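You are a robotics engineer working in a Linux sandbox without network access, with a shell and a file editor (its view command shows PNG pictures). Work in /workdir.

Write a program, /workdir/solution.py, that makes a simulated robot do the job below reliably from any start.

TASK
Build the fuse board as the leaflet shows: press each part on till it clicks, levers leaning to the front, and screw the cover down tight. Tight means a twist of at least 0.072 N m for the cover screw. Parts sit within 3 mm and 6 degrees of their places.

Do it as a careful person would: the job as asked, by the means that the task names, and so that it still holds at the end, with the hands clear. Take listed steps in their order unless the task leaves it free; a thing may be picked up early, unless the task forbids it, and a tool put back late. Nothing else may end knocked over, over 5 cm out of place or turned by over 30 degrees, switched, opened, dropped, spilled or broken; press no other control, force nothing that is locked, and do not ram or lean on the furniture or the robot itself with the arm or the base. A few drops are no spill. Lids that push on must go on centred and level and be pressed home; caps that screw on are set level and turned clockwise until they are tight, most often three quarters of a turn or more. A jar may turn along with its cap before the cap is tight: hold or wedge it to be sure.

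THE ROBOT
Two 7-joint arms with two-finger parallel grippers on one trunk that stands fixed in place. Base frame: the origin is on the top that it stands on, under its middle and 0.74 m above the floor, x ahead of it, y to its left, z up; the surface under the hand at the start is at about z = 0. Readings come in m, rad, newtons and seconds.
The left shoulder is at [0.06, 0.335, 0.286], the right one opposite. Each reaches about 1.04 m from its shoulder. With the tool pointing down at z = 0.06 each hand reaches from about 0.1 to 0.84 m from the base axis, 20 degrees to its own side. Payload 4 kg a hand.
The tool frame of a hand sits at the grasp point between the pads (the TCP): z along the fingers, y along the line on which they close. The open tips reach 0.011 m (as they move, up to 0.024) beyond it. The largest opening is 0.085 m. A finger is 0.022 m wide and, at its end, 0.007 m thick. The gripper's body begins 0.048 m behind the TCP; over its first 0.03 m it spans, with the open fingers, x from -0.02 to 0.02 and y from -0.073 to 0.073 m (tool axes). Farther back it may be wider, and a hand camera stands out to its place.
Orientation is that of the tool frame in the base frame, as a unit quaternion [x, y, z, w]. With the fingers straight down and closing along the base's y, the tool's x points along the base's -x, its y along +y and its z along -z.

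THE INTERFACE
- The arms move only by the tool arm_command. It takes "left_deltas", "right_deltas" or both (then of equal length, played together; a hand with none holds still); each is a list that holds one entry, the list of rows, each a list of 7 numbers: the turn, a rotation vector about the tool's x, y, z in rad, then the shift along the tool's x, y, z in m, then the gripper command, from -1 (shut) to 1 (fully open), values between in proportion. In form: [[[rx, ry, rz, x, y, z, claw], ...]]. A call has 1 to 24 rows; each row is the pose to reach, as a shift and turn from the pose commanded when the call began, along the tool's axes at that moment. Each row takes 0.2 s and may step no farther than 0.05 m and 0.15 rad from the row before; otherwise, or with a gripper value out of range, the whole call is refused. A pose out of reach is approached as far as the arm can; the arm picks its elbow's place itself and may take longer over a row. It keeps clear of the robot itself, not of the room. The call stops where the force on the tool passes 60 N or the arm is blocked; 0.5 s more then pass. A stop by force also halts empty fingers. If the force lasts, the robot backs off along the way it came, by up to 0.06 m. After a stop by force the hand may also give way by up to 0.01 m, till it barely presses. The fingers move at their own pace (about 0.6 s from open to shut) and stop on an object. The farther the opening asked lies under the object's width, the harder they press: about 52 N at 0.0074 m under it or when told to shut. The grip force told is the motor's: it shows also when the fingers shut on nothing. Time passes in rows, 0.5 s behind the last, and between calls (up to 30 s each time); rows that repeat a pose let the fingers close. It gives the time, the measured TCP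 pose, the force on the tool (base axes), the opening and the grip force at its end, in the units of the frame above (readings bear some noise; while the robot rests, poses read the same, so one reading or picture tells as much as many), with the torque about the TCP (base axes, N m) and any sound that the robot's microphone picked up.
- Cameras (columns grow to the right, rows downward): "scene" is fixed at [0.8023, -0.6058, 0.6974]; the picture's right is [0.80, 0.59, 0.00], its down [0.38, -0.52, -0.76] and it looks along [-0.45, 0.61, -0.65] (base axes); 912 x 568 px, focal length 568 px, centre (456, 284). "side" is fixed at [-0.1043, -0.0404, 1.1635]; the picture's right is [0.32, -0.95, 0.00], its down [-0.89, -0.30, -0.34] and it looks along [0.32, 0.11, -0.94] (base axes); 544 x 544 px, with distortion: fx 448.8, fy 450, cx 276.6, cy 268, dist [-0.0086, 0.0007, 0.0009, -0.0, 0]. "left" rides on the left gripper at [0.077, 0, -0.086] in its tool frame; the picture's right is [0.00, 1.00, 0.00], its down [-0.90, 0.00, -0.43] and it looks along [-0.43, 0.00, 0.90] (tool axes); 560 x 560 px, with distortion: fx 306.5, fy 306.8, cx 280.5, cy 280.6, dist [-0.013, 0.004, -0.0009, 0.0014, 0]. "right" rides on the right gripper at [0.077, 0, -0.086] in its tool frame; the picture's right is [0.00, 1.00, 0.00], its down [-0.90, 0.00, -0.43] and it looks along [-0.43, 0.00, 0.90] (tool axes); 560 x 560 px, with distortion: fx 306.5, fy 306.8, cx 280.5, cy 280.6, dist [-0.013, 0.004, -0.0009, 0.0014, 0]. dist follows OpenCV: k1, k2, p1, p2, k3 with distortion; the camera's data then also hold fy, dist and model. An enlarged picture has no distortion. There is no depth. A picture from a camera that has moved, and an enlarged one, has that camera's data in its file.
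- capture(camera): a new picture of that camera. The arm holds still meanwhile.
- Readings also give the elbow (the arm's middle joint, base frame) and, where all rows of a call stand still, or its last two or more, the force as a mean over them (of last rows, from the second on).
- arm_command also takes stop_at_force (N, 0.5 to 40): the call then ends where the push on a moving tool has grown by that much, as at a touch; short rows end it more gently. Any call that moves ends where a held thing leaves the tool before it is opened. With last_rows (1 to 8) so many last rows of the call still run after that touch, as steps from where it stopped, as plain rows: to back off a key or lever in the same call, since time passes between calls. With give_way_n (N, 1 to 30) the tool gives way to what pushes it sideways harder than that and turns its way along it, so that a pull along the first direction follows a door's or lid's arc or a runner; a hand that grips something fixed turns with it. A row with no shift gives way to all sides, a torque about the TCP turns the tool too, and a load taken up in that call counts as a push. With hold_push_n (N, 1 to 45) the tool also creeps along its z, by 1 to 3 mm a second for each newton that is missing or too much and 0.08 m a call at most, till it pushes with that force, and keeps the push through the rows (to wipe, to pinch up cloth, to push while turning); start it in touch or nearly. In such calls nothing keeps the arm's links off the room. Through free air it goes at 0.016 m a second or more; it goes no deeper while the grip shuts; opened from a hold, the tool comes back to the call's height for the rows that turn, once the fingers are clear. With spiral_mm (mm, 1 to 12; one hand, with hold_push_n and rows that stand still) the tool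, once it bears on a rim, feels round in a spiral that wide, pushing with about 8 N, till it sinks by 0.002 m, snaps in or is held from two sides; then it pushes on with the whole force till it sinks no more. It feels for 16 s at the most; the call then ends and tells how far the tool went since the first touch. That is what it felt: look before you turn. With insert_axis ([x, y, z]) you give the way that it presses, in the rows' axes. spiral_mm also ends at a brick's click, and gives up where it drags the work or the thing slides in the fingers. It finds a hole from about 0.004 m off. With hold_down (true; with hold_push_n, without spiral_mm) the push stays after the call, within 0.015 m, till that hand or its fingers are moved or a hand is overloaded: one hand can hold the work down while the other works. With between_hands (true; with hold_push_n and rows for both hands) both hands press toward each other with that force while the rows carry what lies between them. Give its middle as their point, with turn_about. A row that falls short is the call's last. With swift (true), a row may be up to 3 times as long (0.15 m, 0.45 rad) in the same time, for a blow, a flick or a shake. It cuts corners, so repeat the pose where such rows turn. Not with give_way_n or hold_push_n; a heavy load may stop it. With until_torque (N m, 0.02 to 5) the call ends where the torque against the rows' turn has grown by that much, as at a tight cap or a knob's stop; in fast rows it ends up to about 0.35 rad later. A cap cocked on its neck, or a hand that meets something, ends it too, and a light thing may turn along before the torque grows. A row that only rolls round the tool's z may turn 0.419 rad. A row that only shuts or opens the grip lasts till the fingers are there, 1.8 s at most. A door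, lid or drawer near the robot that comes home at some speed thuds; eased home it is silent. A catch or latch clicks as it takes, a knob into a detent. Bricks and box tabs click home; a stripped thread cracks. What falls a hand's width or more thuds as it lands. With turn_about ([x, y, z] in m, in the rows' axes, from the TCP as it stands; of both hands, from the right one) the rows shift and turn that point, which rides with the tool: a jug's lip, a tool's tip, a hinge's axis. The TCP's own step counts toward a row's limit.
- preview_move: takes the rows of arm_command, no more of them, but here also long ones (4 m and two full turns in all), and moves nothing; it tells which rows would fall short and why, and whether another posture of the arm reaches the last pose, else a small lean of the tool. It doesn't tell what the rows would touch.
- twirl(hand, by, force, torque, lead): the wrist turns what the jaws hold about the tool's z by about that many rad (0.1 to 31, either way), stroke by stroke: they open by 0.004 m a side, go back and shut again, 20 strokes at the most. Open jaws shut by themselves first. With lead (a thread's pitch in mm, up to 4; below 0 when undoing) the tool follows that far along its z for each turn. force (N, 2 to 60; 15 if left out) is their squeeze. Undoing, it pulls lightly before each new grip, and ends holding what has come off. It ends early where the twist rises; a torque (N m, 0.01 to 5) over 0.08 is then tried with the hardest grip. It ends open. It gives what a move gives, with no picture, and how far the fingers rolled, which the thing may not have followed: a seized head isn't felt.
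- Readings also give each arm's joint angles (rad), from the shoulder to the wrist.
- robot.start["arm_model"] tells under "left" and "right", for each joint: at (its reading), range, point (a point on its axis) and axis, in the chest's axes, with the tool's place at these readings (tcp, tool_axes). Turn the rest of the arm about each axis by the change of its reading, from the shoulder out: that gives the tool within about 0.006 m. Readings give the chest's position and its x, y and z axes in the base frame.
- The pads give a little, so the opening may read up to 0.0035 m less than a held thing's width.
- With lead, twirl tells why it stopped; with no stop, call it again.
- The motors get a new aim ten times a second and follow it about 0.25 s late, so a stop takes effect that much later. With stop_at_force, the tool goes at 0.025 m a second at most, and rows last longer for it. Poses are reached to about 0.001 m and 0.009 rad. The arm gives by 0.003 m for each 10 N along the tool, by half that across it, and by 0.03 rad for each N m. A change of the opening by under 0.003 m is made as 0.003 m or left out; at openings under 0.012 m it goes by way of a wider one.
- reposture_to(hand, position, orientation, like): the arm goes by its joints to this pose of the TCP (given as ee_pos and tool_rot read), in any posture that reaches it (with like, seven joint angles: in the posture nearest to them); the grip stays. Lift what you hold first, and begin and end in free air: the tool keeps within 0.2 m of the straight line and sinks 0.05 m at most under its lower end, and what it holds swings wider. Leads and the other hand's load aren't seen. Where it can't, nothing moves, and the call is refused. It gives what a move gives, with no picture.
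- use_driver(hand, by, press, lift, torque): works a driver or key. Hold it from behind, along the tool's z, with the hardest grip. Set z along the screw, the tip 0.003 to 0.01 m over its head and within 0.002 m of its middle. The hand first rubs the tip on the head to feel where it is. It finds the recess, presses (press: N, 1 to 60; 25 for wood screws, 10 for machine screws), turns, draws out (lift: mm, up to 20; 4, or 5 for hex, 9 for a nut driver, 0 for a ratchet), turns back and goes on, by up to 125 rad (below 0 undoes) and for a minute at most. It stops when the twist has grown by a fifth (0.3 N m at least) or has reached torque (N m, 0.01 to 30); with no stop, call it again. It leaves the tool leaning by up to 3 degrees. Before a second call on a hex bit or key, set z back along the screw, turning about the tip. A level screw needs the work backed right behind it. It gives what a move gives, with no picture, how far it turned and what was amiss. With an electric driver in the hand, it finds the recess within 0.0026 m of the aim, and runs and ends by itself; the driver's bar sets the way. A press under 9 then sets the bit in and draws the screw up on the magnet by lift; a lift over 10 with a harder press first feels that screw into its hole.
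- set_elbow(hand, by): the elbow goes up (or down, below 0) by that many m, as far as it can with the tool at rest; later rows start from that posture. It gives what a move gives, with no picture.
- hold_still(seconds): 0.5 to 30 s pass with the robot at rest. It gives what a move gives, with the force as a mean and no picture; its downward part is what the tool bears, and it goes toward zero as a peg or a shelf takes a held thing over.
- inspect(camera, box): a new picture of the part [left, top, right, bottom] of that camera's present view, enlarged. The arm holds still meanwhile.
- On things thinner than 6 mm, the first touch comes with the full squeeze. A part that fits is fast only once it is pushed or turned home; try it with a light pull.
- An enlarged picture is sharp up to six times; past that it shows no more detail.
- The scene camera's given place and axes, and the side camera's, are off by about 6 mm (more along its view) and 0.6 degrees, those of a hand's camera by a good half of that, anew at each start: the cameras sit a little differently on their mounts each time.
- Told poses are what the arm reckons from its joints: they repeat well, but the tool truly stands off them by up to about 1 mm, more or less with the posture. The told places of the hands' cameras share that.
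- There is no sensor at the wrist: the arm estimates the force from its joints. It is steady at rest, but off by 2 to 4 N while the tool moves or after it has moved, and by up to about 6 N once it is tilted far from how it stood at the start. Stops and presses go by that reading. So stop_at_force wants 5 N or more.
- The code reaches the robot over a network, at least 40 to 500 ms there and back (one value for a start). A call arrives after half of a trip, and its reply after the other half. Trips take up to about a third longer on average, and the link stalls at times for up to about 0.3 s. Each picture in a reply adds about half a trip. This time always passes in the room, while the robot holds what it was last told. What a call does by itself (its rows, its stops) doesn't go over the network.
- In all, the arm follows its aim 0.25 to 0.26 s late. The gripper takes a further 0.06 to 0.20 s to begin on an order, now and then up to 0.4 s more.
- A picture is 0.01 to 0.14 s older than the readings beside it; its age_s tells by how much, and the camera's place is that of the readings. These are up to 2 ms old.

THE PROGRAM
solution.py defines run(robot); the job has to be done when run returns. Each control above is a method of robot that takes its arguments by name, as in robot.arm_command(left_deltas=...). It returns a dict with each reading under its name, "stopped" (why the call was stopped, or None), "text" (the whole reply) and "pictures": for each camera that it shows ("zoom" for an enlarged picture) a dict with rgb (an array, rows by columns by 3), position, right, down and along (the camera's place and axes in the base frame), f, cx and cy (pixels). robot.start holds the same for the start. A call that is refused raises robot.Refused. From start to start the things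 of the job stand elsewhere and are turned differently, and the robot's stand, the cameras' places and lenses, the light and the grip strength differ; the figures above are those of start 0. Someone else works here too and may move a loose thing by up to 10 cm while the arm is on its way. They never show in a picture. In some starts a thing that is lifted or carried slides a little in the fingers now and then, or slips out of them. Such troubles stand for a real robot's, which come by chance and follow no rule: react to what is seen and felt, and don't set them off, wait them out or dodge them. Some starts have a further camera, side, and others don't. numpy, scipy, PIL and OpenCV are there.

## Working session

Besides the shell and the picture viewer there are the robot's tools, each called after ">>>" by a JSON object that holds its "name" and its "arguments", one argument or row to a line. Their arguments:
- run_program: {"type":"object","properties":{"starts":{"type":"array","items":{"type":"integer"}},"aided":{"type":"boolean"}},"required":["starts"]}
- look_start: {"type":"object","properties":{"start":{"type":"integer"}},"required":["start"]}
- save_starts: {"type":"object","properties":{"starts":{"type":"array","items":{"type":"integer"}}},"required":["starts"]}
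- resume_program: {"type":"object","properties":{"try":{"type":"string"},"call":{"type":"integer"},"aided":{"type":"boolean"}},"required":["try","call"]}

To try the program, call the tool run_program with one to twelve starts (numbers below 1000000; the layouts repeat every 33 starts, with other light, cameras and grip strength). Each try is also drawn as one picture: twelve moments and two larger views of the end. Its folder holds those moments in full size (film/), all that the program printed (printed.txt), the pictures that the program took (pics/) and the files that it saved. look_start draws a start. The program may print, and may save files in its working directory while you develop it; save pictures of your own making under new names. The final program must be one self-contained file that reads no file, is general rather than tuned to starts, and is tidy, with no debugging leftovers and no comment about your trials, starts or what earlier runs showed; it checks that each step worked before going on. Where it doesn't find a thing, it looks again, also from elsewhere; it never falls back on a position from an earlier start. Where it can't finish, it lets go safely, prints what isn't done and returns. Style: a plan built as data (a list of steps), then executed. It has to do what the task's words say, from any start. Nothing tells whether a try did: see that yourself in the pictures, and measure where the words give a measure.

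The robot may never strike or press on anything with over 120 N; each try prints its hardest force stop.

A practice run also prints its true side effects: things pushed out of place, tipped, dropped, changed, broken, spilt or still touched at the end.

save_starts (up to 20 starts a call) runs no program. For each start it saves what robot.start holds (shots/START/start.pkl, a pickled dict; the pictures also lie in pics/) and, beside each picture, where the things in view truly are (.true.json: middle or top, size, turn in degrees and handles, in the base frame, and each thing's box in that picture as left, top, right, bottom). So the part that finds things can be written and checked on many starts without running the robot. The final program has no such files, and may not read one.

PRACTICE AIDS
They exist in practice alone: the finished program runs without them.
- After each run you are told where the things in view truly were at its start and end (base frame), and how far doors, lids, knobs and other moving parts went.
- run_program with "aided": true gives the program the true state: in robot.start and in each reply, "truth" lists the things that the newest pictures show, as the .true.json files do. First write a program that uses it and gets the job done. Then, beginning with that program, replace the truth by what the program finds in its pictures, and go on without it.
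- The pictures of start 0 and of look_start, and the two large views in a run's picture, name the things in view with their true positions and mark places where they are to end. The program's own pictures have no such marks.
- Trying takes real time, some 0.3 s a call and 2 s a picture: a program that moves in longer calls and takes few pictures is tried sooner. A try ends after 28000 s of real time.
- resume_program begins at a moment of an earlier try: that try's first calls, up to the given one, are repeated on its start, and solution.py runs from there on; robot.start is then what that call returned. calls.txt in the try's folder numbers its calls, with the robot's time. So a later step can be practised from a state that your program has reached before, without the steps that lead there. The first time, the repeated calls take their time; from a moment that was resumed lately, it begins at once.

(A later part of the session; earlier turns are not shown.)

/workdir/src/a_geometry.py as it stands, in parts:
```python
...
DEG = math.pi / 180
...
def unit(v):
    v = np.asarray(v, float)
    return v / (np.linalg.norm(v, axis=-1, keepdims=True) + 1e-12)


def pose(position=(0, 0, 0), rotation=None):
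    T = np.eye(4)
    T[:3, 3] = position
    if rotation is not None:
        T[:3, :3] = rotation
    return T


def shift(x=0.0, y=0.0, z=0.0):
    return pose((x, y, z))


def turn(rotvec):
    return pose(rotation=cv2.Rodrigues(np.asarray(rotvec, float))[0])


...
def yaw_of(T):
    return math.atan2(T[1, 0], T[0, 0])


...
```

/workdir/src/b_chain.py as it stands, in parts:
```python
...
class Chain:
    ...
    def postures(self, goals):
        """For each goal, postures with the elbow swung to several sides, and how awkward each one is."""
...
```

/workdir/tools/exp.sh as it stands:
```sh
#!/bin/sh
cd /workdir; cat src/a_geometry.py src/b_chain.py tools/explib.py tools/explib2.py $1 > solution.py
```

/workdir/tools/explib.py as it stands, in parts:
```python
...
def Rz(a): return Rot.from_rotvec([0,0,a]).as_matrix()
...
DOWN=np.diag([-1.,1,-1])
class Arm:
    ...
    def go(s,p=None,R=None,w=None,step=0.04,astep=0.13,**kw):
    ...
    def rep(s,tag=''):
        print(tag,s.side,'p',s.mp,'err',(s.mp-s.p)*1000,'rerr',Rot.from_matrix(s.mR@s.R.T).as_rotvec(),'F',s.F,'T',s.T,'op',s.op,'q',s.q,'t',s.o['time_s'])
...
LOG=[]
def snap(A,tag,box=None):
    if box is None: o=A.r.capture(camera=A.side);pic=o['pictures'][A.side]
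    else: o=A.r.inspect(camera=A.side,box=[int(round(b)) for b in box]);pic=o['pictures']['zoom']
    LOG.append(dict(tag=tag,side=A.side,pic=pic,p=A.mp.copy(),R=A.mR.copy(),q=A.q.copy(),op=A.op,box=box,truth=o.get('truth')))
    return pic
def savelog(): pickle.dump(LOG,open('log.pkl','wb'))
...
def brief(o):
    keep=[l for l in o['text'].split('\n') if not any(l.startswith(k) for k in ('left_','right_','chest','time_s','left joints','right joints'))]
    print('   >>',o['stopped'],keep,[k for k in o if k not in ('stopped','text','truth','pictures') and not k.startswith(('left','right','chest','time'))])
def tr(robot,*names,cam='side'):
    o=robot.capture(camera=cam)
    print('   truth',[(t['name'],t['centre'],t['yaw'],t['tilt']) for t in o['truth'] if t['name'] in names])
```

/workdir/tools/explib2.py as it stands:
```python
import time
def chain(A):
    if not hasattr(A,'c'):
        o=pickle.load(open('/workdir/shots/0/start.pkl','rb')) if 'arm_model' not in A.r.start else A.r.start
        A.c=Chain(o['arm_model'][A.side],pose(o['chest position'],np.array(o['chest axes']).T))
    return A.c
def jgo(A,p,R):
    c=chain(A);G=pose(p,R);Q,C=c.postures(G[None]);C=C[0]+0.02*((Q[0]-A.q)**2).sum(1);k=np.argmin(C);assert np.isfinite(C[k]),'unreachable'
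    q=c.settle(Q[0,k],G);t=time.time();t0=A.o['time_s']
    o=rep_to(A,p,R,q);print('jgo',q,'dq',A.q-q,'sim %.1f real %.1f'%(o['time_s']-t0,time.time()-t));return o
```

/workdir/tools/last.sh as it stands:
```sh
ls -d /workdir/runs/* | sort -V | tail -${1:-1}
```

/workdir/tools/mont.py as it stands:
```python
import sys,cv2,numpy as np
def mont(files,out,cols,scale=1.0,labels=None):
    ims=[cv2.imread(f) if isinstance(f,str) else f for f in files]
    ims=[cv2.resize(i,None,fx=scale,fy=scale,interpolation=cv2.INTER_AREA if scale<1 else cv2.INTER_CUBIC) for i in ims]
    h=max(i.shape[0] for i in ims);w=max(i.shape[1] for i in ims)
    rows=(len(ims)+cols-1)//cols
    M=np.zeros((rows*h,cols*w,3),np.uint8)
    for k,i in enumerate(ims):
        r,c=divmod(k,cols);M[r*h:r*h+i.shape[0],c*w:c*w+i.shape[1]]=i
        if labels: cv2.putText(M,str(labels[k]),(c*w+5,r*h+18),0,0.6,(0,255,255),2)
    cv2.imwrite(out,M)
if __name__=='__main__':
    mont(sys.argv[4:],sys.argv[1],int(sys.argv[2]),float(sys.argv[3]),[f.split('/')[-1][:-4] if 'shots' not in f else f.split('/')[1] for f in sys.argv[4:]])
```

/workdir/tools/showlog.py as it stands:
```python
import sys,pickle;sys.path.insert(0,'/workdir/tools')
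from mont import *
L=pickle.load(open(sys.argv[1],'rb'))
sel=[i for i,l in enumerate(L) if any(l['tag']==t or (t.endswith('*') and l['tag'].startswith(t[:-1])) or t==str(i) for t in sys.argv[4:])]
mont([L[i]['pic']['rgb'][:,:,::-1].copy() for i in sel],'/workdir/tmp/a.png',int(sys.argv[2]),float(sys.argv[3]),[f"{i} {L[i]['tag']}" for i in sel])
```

>>> {"name": "resume_program", "arguments": {
  "try": "014_start0",
  "call": 258,
  "aided": true
}}

```text
start 0: the program ran to its end; ended at 468 s after 28 calls; force stops 0; side effects: none; picture: runs/015_start0/film.png
truly, at the start (base frame, m): fuse board cover middle [0.384, 0.505, 0.025], turned 88.0 degrees; blank module middle [0.442, -0.008, 0.036], turned -65.0 degrees; green breaker middle [0.142, -0.018, 0.041], turned -115.0 degrees; yellow breaker middle [0.206, -0.271, 0.041], turned -95.0 degrees; grey breaker middle [0.24, -0.212, 0.041], turned -66.0 degrees; blue breaker middle [0.255, -0.07, 0.041], turned -110.0 degrees; purple breaker middle [0.279, -0.138, 0.041], turned -84.0 degrees; earth leakage trip middle [0.479, -0.109, 0.018], turned -103.0 degrees; surge module middle [0.431, -0.243, 0.037], turned -104.0 degrees; main isolator middle [0.451, -0.336, 0.018], turned -152.0 degrees; busbar middle [0.157, 0.599, 0.01], turned -113.0 degrees; green terminal bar middle [0.267, -0.368, 0.008], turned -2.0 degrees; blue terminal bar middle [0.016, -0.146, 0.008], turned -44.0 degrees; cover screw middle [0.225, 0.442, 0.016], turned -90.0 degrees; cover screw middle [0.225, 0.398, 0.016], turned -90.0 degrees; green screwdriver middle [0.478, 0.198, 0.015], turned -91.0 degrees
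truly, at the end (base frame, m): fuse board cover middle [0.316, 0.187, 0.065], turned -90.0 degrees; blank module middle [0.442, -0.008, 0.036], turned -65.0 degrees; green breaker middle [0.142, -0.018, 0.041], turned -115.0 degrees; yellow breaker middle [0.206, -0.271, 0.041], turned -95.0 degrees; grey breaker middle [0.24, -0.212, 0.041], turned -66.0 degrees; blue breaker middle [0.255, -0.07, 0.041], turned -110.0 degrees; purple breaker middle [0.279, -0.138, 0.041], turned -84.0 degrees; earth leakage trip middle [0.479, -0.109, 0.018], turned -103.0 degrees; surge module middle [0.431, -0.243, 0.037], turned -104.0 degrees; main isolator middle [0.451, -0.336, 0.018], turned -152.0 degrees; busbar middle [0.157, 0.599, 0.01], turned -113.0 degrees; green terminal bar middle [0.267, -0.368, 0.008], turned -2.0 degrees; blue terminal bar middle [0.016, -0.146, 0.008], turned -44.0 degrees; cover screw middle [0.315, 0.062, 0.07], turned -135.0 degrees; green screwdriver middle [0.478, 0.198, 0.015], turned -91.0 degrees; leaflet middle [0.635, 0.287, 0.133], turned -97.0 degrees
closed [-0.4 -0.7  1.7] 51.3
x 0 F [0.3 2.1 2.3] err [0.014 1.4   0.2  ] 0.0088 [(0.07, -142.0)]
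x 1 F [0.3 5.6 3.1] err [0.0279 3.2999 0.1   ] 0.0088 [(0.07, -142.0)]
x 2 F [0.7 8.4 4.8] err [0.0419 5.0999 0.1   ] 0.0088 [(0.07, -142.0)]
x 3 F [ 2.2 12.8  5. ] err [0.0559 6.9998 0.1   ] 0.0088 [(0.07, -142.0)]
x 4 F [ 2.5 15.3  6.6] err [ 0.2698  8.8998 -0.1   ] 0.0088 [(0.07, -142.0)]
closed [-0.2  1.3  2.4] 51.7
z 0 F [ 0.8 -0.6 -7. ] err [ 0.2 -0.8 -3.2] 0.0088 [(0.07, -142.0)]
z 1 F [  2.   -2.3 -17.9] err [ 0.2 -0.8 -7. ] 0.0088 [(0.07, -142.0)]
STOP stopped in row 1 (left hand): the held thing left the tool; the commanded pose is now the measured one
z 2 F [-0.3  0.8 -0.9] err [0. 0. 0.] 0.0 [(0.07, -135.0)]
closed [0.  0.4 1.7] 52.2
x2 0 F [-1.9 -4.5  1.7] err [ 0.1791 -2.7999  0.    ] 0.0088 [(0.07, -135.0)]
x2 1 F [-1.  -8.1  1.8] err [ 0.1581 -5.6999  0.    ] 0.0088 [(0.07, -135.0)]
x2 2 F [ -0.6 -13.9   1.7] err [ 0.0372 -8.3998  0.    ] 0.0088 [(0.07, -135.0)]
x2 3 F [ -2.1 -18.5   1.8] err [ -0.0838 -10.9997   0.1   ] 0.0088 [(0.07, -135.0)]
x2 4 F [ -2.2 -22.1   1.7] err [ -0.1047 -13.8996   0.1   ] 0.0088 [(0.07, -135.0)]
```

```bash
cd /workdir
python tools/mont.py tmp/a.png 3 0.72 shots/{16,22,3,5,7,9,11,13,14,19,21,25}/pics/000_scene.png
```

```text
(no output)
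```

View /workdir/tmp/a.png

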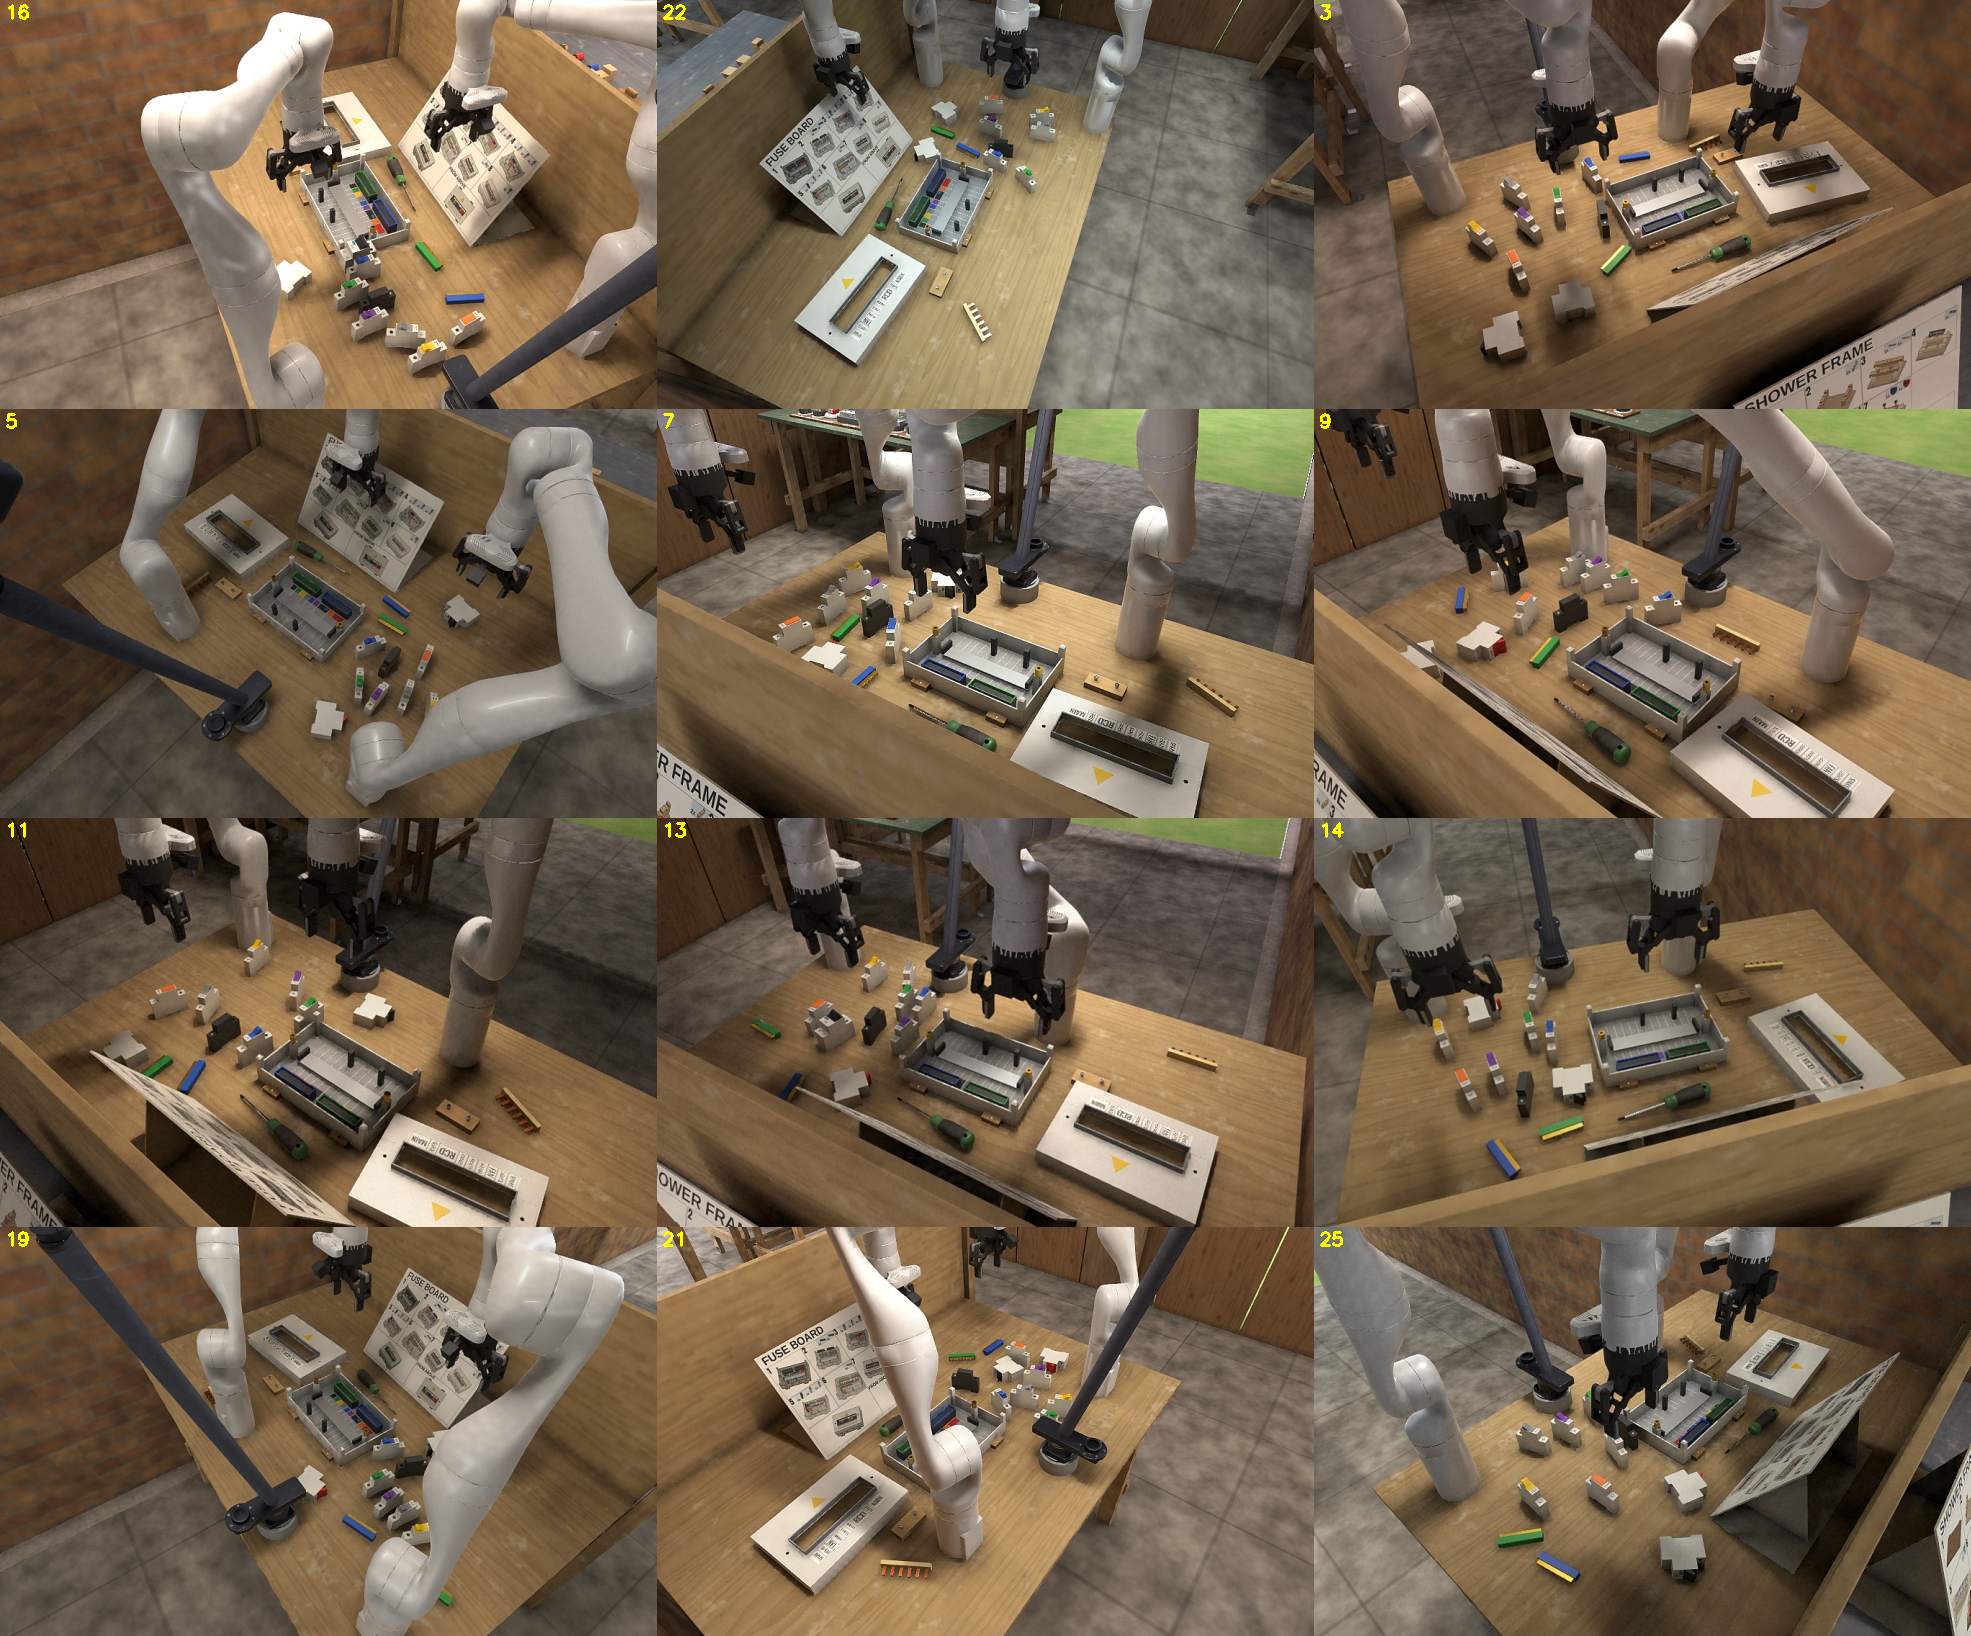

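```bash
cd /workdir; cat > tmp/e3.py <<'E'
def tipz(w): return 0.011+math.sqrt(0.0575**2-(w/2-0.0057)**2)-0.044
def grip(tip,approach,closing,w,lean=0):
    R=np.c_[np.cross(closing,approach),closing,approach]
    return pose(tip,R)@turn(Y*lean)@shift(z=-tipz(w))
def G(A,T,w=None,**k): return A.go(T[:3,3],T[:3,:3],w,**k)
def J(A,T): return jgo(A,T[:3,3],T[:3,:3])
def cost(A,T): return chain(A).postures(T[None])[1].min()
def run(robot):
    L=Arm(robot,'left');A=Arm(robot,'right');rad=math.radians
    box=shift(0.31505,0.18545)@turn(Z*rad(-90.4))
    bar=shift(0.2666,-0.3687,0.008)@turn(Z*rad(-1.84))@turn(X*90*DEG)@shift(z=-0.0125)
    opts=[grip([0.028,-0.0025,0.0125],-Y,s*Z,0.025,l*DEG) for s in(1,-1) for l in(20,-20)]
    opts=[g for g in opts if g[0,2]<0 and g[0,0]>0]
    ga=min(opts,key=lambda g:cost(A,bar@g));print(ga,cost(A,bar@ga))
    J(A,shift(z=0.12)@bar@ga);G(A,bar@ga@shift(z=-0.03),0.045);G(A,bar@ga);A.rep('at');snap(A,'at');brief(A.go(w=0));A.rep('grip')
    G(A,shift(z=0.15)@bar@ga);snap(A,'held')
    gb=grip([-0.004,0,0.008],-Z,Y,0.016);gb=gb if gb[0,0]<0 else gb@turn(Z*math.pi)
    H=[shift(x,0,0.25)@turn(Z*a*DEG)@turn(X*b*DEG) for x in(0.35,0.42) for a in range(0,360,15) for b in (30,45,60)]
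    H=[h for h in H if (h@ga)[1,2]>0.3]
    h=min(H,key=lambda h:cost(A,h@ga)+cost(L,h@gb));print(h,cost(A,h@ga),cost(L,h@gb))
    J(L,h@gb@shift(z=-0.10));J(A,h@ga);L.go(w=0.034);snap(L,'see');G(L,h@gb@shift(z=-0.03));brief(L.o);snap(L,'near');G(L,h@gb);brief(L.o);L.rep('Lat');snap(L,'Lat')
    o=robot.capture(camera='scene');LOG.append(dict(tag='scene',pic={'rgb':o['pictures']['scene']['rgb'][:560,150:710]}))
    brief(L.go(w=0));L.rep('Lgrip');brief(A.go(w=0.045));G(A,h@ga@shift(z=-0.08));brief(A.o);snap(L,'Lheld')
    J(A,pose([0.35,-0.35,0.3],Rz(rad(180))@DOWN))
    tgt=min([box@shift(-0.058,0.066,0.029)@turn(Z*a) for a in(0,math.pi)],key=lambda t:cost(L,t@gb))
    J(L,shift(z=0.09)@tgt@gb);G(L,shift(z=0.012)@tgt@gb);L.go(L.p);L.rep('over');snap(L,'over')
    for k in range(9):
        o=L.go(L.p-[0,0,0.003]);L.rep('down');brief(o)
        if o['stopped'] or o.get('heard') or L.F[2]>45:break
    snap(L,'in');tr(robot,'green terminal bar',cam='left');L.go(w=0.03);L.go(L.p+[0,0,0.12]);tr(robot,'green terminal bar',cam='left')
    J(L,pose([0.35,0.4,0.3],Rz(rad(180))@DOWN))
    m=shift(0.4509,-0.3365,0.0178)@turn(Z*rad(65.54))@turn(-Y*90*DEG)@shift(z=-0.041)
    opts=[pose([0,0,0.064],np.c_[np.cross(s*Y,d),s*Y,d])@shift(z=0.008-tipz(0.045)) for s in(1,-1) for d in [unit([-1,0,-1.])]]
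    g=max(opts,key=lambda g:(m@g)[2,0]);print(m@g,cost(A,m@g))
    J(A,shift(z=0.12)@m@g);G(A,m@g@shift(z=-0.03),0.065);G(A,m@g);A.rep('at');snap(A,'mat');brief(A.go(w=0));A.rep('grip')
    G(A,shift(z=0.12)@m@g);snap(A,'mheld')
    u=min([shift(0.45,-0.36)@turn(Z*a*DEG) for a in range(0,360,15)],key=lambda u:cost(A,u@g));print(u@g,cost(A,u@g))
    J(A,shift(z=0.12)@u@g);G(A,shift(z=0.01)@u@g);snap(A,'mover');G(A,shift(z=-0.005)@u@g,stop_at_force=6);A.rep('set');A.go(w=0.065);A.go(A.p-A.R[:,2]*0.05);A.go(A.p+[0,0,0.05]);snap(A,'mfree');tr(robot,'main isolator',cam='right');print(np.degrees(yaw_of(u)))
    savelog()
E
tools/exp.sh tmp/e3.py
```

```text
(no output)
```

>>> {"name": "run_program", "arguments": {
  "starts": [0],
  "aided": true
}}

```text
start 0: the program ran to its end; ended at 110 s after 54 calls; force stops 0; side effects: none; picture: runs/016_start0/film.png
truly, at the start (base frame, m): fuse board cover middle [0.384, 0.505, 0.025], turned 88.0 degrees; blank module middle [0.442, -0.008, 0.036], turned -65.0 degrees; green breaker middle [0.142, -0.018, 0.041], turned -115.0 degrees; yellow breaker middle [0.206, -0.271, 0.041], turned -95.0 degrees; grey breaker middle [0.24, -0.212, 0.041], turned -66.0 degrees; blue breaker middle [0.255, -0.07, 0.041], turned -110.0 degrees; purple breaker middle [0.279, -0.138, 0.041], turned -84.0 degrees; earth leakage trip middle [0.479, -0.109, 0.018], turned -103.0 degrees; surge module middle [0.431, -0.243, 0.037], turned -104.0 degrees; main isolator middle [0.451, -0.336, 0.018], turned -152.0 degrees; busbar middle [0.157, 0.599, 0.01], turned -113.0 degrees; green terminal bar middle [0.267, -0.368, 0.008], turned -2.0 degrees; blue terminal bar middle [0.016, -0.146, 0.008], turned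 -44.0 degrees; cover screw middle [0.225, 0.442, 0.016], turned -90.0 degrees; cover screw middle [0.225, 0.398, 0.016], turned -90.0 degrees; green screwdriver middle [0.478, 0.198, 0.015], turned -91.0 degrees
truly, at the end (base frame, m): fuse board cover middle [0.384, 0.505, 0.025], turned 88.0 degrees; blank module middle [0.442, -0.008, 0.036], turned -65.0 degrees; green breaker middle [0.142, -0.018, 0.041], turned -115.0 degrees; yellow breaker middle [0.206, -0.271, 0.041], turned -95.0 degrees; grey breaker middle [0.24, -0.212, 0.041], turned -66.0 degrees; blue breaker middle [0.255, -0.07, 0.041], turned -110.0 degrees; purple breaker middle [0.279, -0.138, 0.041], turned -84.0 degrees; earth leakage trip middle [0.479, -0.109, 0.018], turned -103.0 degrees; surge module middle [0.431, -0.243, 0.037], turned -104.0 degrees; main isolator middle [0.45, -0.36, 0.041], turned -45.0 degrees; busbar middle [0.157, 0.599, 0.01], turned -113.0 degrees; green terminal bar middle [0.381, 0.243, 0.043], turned 90.0 degrees; blue terminal bar middle [0.016, -0.146, 0.008], turned -44.0 degrees; cover screw middle [0.225, 0.398, 0.016], turned -90.0 degrees; green screwdriver middle [0.478, 0.198, 0.015], turned -91.0 degrees; leaflet middle [0.635, 0.287, 0.133], turned -97.0 degrees
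69  0.49  -0.014  2.206  0.014  0.443  1.285] t 66.6
   >> None [] []
down left p [0.3814 0.2367 0.064 ] err [-0.0254 -2.2879  5.546 ] rerr [-0.     -0.0028 -0.0001] F [-3.1 -4.1 15.9] T [-0.08 -0.04  0.07] op 0.0161 q [ 0.269  0.49  -0.014  2.204  0.016  0.443  1.285] t 67.5
   >> None [] []
down left p [0.3816 0.2367 0.064 ] err [ 0.1746 -2.2879  8.546 ] rerr [-0.     -0.0028 -0.0001] F [-4.  -3.9 20.3] T [-0.05 -0.02  0.07] op 0.0161 q [ 0.269  0.49  -0.014  2.204  0.016  0.443  1.283] t 68.5
   >> None [] []
down left p [0.381  0.236  0.0632] err [-0.4254 -2.9879 10.746 ] rerr [-0.     -0.0028 -0.0001] F [-5.9 -4.1 27.2] T [-0.1   0.19  0.17] op 0.0161 q [ 0.271  0.494 -0.014  2.206  0.016  0.44   1.281] t 69.5
   >> None ['heard: snap'] ['heard']
   truth [('green terminal bar', [0.381, 0.243, 0.043], 90.0, 0)]
   truth [('green terminal bar', [0.381, 0.243, 0.043], 90.0, 0)]
jgo [-0.239  -0.0012  0.002   1.8858 -0.      1.2571  0.2414] dq [ 0.174  -0.0088  0.176   0.0092  0.     -0.0061  0.0016] sim 4.4 real 3.2
[[ 0.2928  0.9103  0.2928  0.4373]
 [ 0.6436 -0.4141  0.6436 -0.3664]
 [ 0.7071  0.     -0.7071  0.0277]
 [ 0.      0.      0.      1.    ]] 0.24346550836328495
jgo [-0.691   0.555   0.0013  2.0931 -0.941   1.0067  2.5702] dq [-0.026  -0.002  -0.0413 -0.0001  0.016  -0.0207 -0.0182] sim 34.4 real 6.5
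at right p [ 0.4366 -0.3661  0.027 ] err [-0.6803  0.341  -0.6931] rerr [-0.     -0.0003 -0.0004] F [1.  1.4 1.4] T [-0.2   0.34  0.16] op 0.0649 q [-0.763  0.878 -0.098  2.112 -1.115  0.771  2.897] t 88.2
   >> None [] []
grip right p [ 0.4366 -0.3666  0.0275] err [-0.6803 -0.159  -0.1931] rerr [-0.0018 -0.0024  0.0015] F [-0.3  0.3  1. ] T [0.1  0.25 0.2 ] op 0.0451 q [-0.764  0.876 -0.099  2.114 -1.117  0.77   2.901] t 90.5
[[ 0.5    -0.7071 -0.5     0.457 ]
 [-0.5    -0.7071  0.5    -0.367 ]
 [-0.7071  0.     -0.7071  0.0739]
 [ 0.      0.      0.      1.    ]] 0.011795561463968825
jgo [-0.3366  0.8323  0.0007  1.2586 -0.3189  1.7737 -0.3943] dq [ 0.0036 -0.0013  0.0083  0.0034 -0.0061 -0.0017  0.0083] sim 10.2 real 12.3
STOP stopped in row 1 (right hand): the force on the tool changed by as much as was asked; the commanded pose now lies on the row's line, as far along as the tool got
set right p [ 0.4568 -0.3671  0.0747] err [0. 0. 0.] rerr [0. 0. 0.] F [-0.7  1.6 -0.6] T [-0.24  0.34  0.31] op 0.0451 q [-0.332  1.007  0.012  1.325 -0.323  1.545 -0.307] t 105.5
   truth [('main isolator', [0.45, -0.36, 0.041], -45.0, 0)]
-45.000000000000014
```

```bash
cd /workdir; d=$(tools/last.sh); head -40 $d/printed.txt | cut -c1-240; python tools/showlog.py $d/log.pkl 5 0.7 '*'
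```

```text
[[ 0.9397  0.     -0.342   0.0362]
 [-0.342   0.     -0.9397  0.0201]
 [ 0.      1.      0.      0.0125]
 [ 0.      0.      0.      1.    ]] 0.08983522945621454
jgo [-0.1262  0.3607  0.0013  2.0805  0.0369  1.0483  0.0709] dq [-0.0068 -0.0027 -0.0083  0.0035  0.0031 -0.0043 -0.0029] sim 7.8 real 5.7
at right p [ 0.3028 -0.3698  0.0282] err [-0.0228  0.0637  0.0567] rerr [ 0.0007 -0.0014  0.0015] F [ 0.3 -1.  -0.6] T [0.09 0.23 0.14] op 0.0451 q [-0.124  0.658  0.003  2.18   0.051  0.653  0.051] t 10.3
   >> None [] []
grip right p [ 0.3027 -0.3698  0.028 ] err [-0.1228  0.0637 -0.1433] rerr [ 0.0007 -0.0014  0.0015] F [ 0.1 -1.8  0.5] T [0.13 0.21 0.08] op 0.0253 q [-0.124  0.656  0.003  2.182  0.051  0.649  0.051] t 12.1
[[-0.7071  0.6124 -0.3536  0.42  ]
 [-0.7071 -0.6124  0.3536  0.    ]
 [ 0.      0.5     0.866   0.25  ]
 [ 0.      0.      0.      1.    ]] 0.12697719896466686 0.0007701984262015192
jgo [ 0.6894 -0.09    0.003   1.8923 -0.0677  0.8192 -1.4383] dq [-0.1224  0.003  -0.109  -0.0053 -0.0233  0.0078  0.0263] sim 26.6 real 15.0
jgo [ 0.0951  0.5693  0.0011  1.7945 -1.0271  1.4146 -2.1235] dq [ 0.0039  0.0027  0.0059 -0.0025 -0.0009  0.0064  0.0065] sim 20.5 real 10.0
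   >> None [] []
   >> None [] []
Lat left p [0.4111 0.0141 0.278 ] err [-0.2542 -0.2026 -0.106 ] rerr [0.003  0.0042 0.0019] F [ 0.7 -0.6  1. ] T [0.15 0.18 0.06] op 0.0343 q [ 0.667  0.113 -0.042  1.981 -0.068  0.531 -1.443] t 38.7
   >> None [] []
Lgrip left p [0.411  0.0145 0.2782] err [-0.3542  0.1974  0.094 ] rerr [ 0.0016  0.0025 -0.0019] F [ 1.1 -0.3  1.2] T [0.17 0.19 0.04] op 0.0161 q [ 0.661  0.112 -0.044  1.984 -0.073  0.529 -1.433] t 40.8
   >> None [] []
   >> None [] []
jgo [-0.0709 -0.0204  0.0024  1.9045  0.0001  1.2576  0.0728] dq [-0.0531  0.0034 -0.0494 -0.0035 -0.0051  0.0024  0.0042] sim 7.8 real 8.3
jgo [ 0.2723  0.2852  0.0004  2.0999 -0.0002  0.7567  1.3063] dq [-0.0223  0.0008 -0.0314  0.0001  0.0192  0.0003 -0.0253] sim 19.4 real 11.0
over left p [0.3815 0.2389 0.0731] err [ 0.0746 -0.0879 -0.354 ] rerr [ 0.0028 -0.      0.0013] F [-0.1 -0.4  1. ] T [0.11 0.07 0.12] op 0.0161 q [ 0.269  0.468 -0.009  2.196  0.014  0.48   1.288] t 62.3
down left p [0.3816 0.2388 0.0707] err [ 0.1746 -0.1879  0.246 ] rerr [ 0.0028 -0.      0.0013] F [-0.4  0.   1.5] T [ 0.05 -0.07  0.1 ] op 0.0161 q [ 0.269  0.473 -0.009  2.197  0.016  0.471  1.286] t 63.6
   >> None [] []
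down left p [0.3818 0.2387 0.0684] err [ 0.3746 -0.2879  0.946 ] rerr [ 0.0014 -0.0014 -0.0001] F [ 0.2 -3.1  3.6] T [ 0.05 -0.12  0.06] op 0.0161 q [ 0.269  0.48  -0.01   2.201  0.016  0.461  1.288] t 64.6
   >> None [] []
down left p [0.3819 0.2377 0.0671] err [ 0.4746 -1.2879  2.646 ] rerr [ 0.0071 -0.0043 -0.0001] F [ 0.  -5.4  8.9] T [0.15 0.18 0.18] op 0.0161 q [ 0.279  0.483 -0.003  2.199  0.021  0.457  1.276] t 65.6
   >> None [] []
down left p [0.3813 0.2368 0.0641] err [-0.1254 -2.1879  2.646 ] rerr [-0.     -0.0028 -0.0001] F [-1.6 -4.7  7. ] T [-0.12 -0.11  0.09] op 0.0161 q [ 0.269  0.49  -0.014  2.206  0.014  0.443  1.285] t 66.6
   >> None [] []
down left p [0.3814 0.2367 0.064 ] err [-0.0254 -2.2879  5.546 ] rerr [-0.     -0.0028 -0.0001] F [-3.1 -4.1 15.9] T [-0.08 -0.04  0.07] op 0.0161 q [ 0.269  0.49  -0.014  2.204  0.016  0.443  1.285] t 67.5
   >> None [] []
down left p [0.3816 0.2367 0.064 ] err [ 0.1746 -2.2879  8.546 ] rerr [-0.     -0.0028 -0.0001] F [-4.  -3.9 20.3] T [-0.05 -0.02  0.07] op 0.0161 q [ 0.269  0.49  -0.014  2.204  0.016  0.443  1.283] t 68.5
   >> None [] []
down left p [0.381  0.236  0.0632] err [-0.4254 -2.9879 10.746 ] rerr [-0.     -0.0028 -0.0001] F [-5.9 -4.1 27.2] T [-0.1   0.19  0.17] op 0.0161 q [ 0.271  0.494 -0.014  2.206  0.016  0.44   1.281] t 69.5
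   >> None ['heard: snap'] ['heard']
   truth [('green terminal bar', [0.381, 0.243, 0.043], 90.0, 0)]
   truth [('green terminal bar', [0.381, 0.243, 0.043], 90.0, 0)]
```

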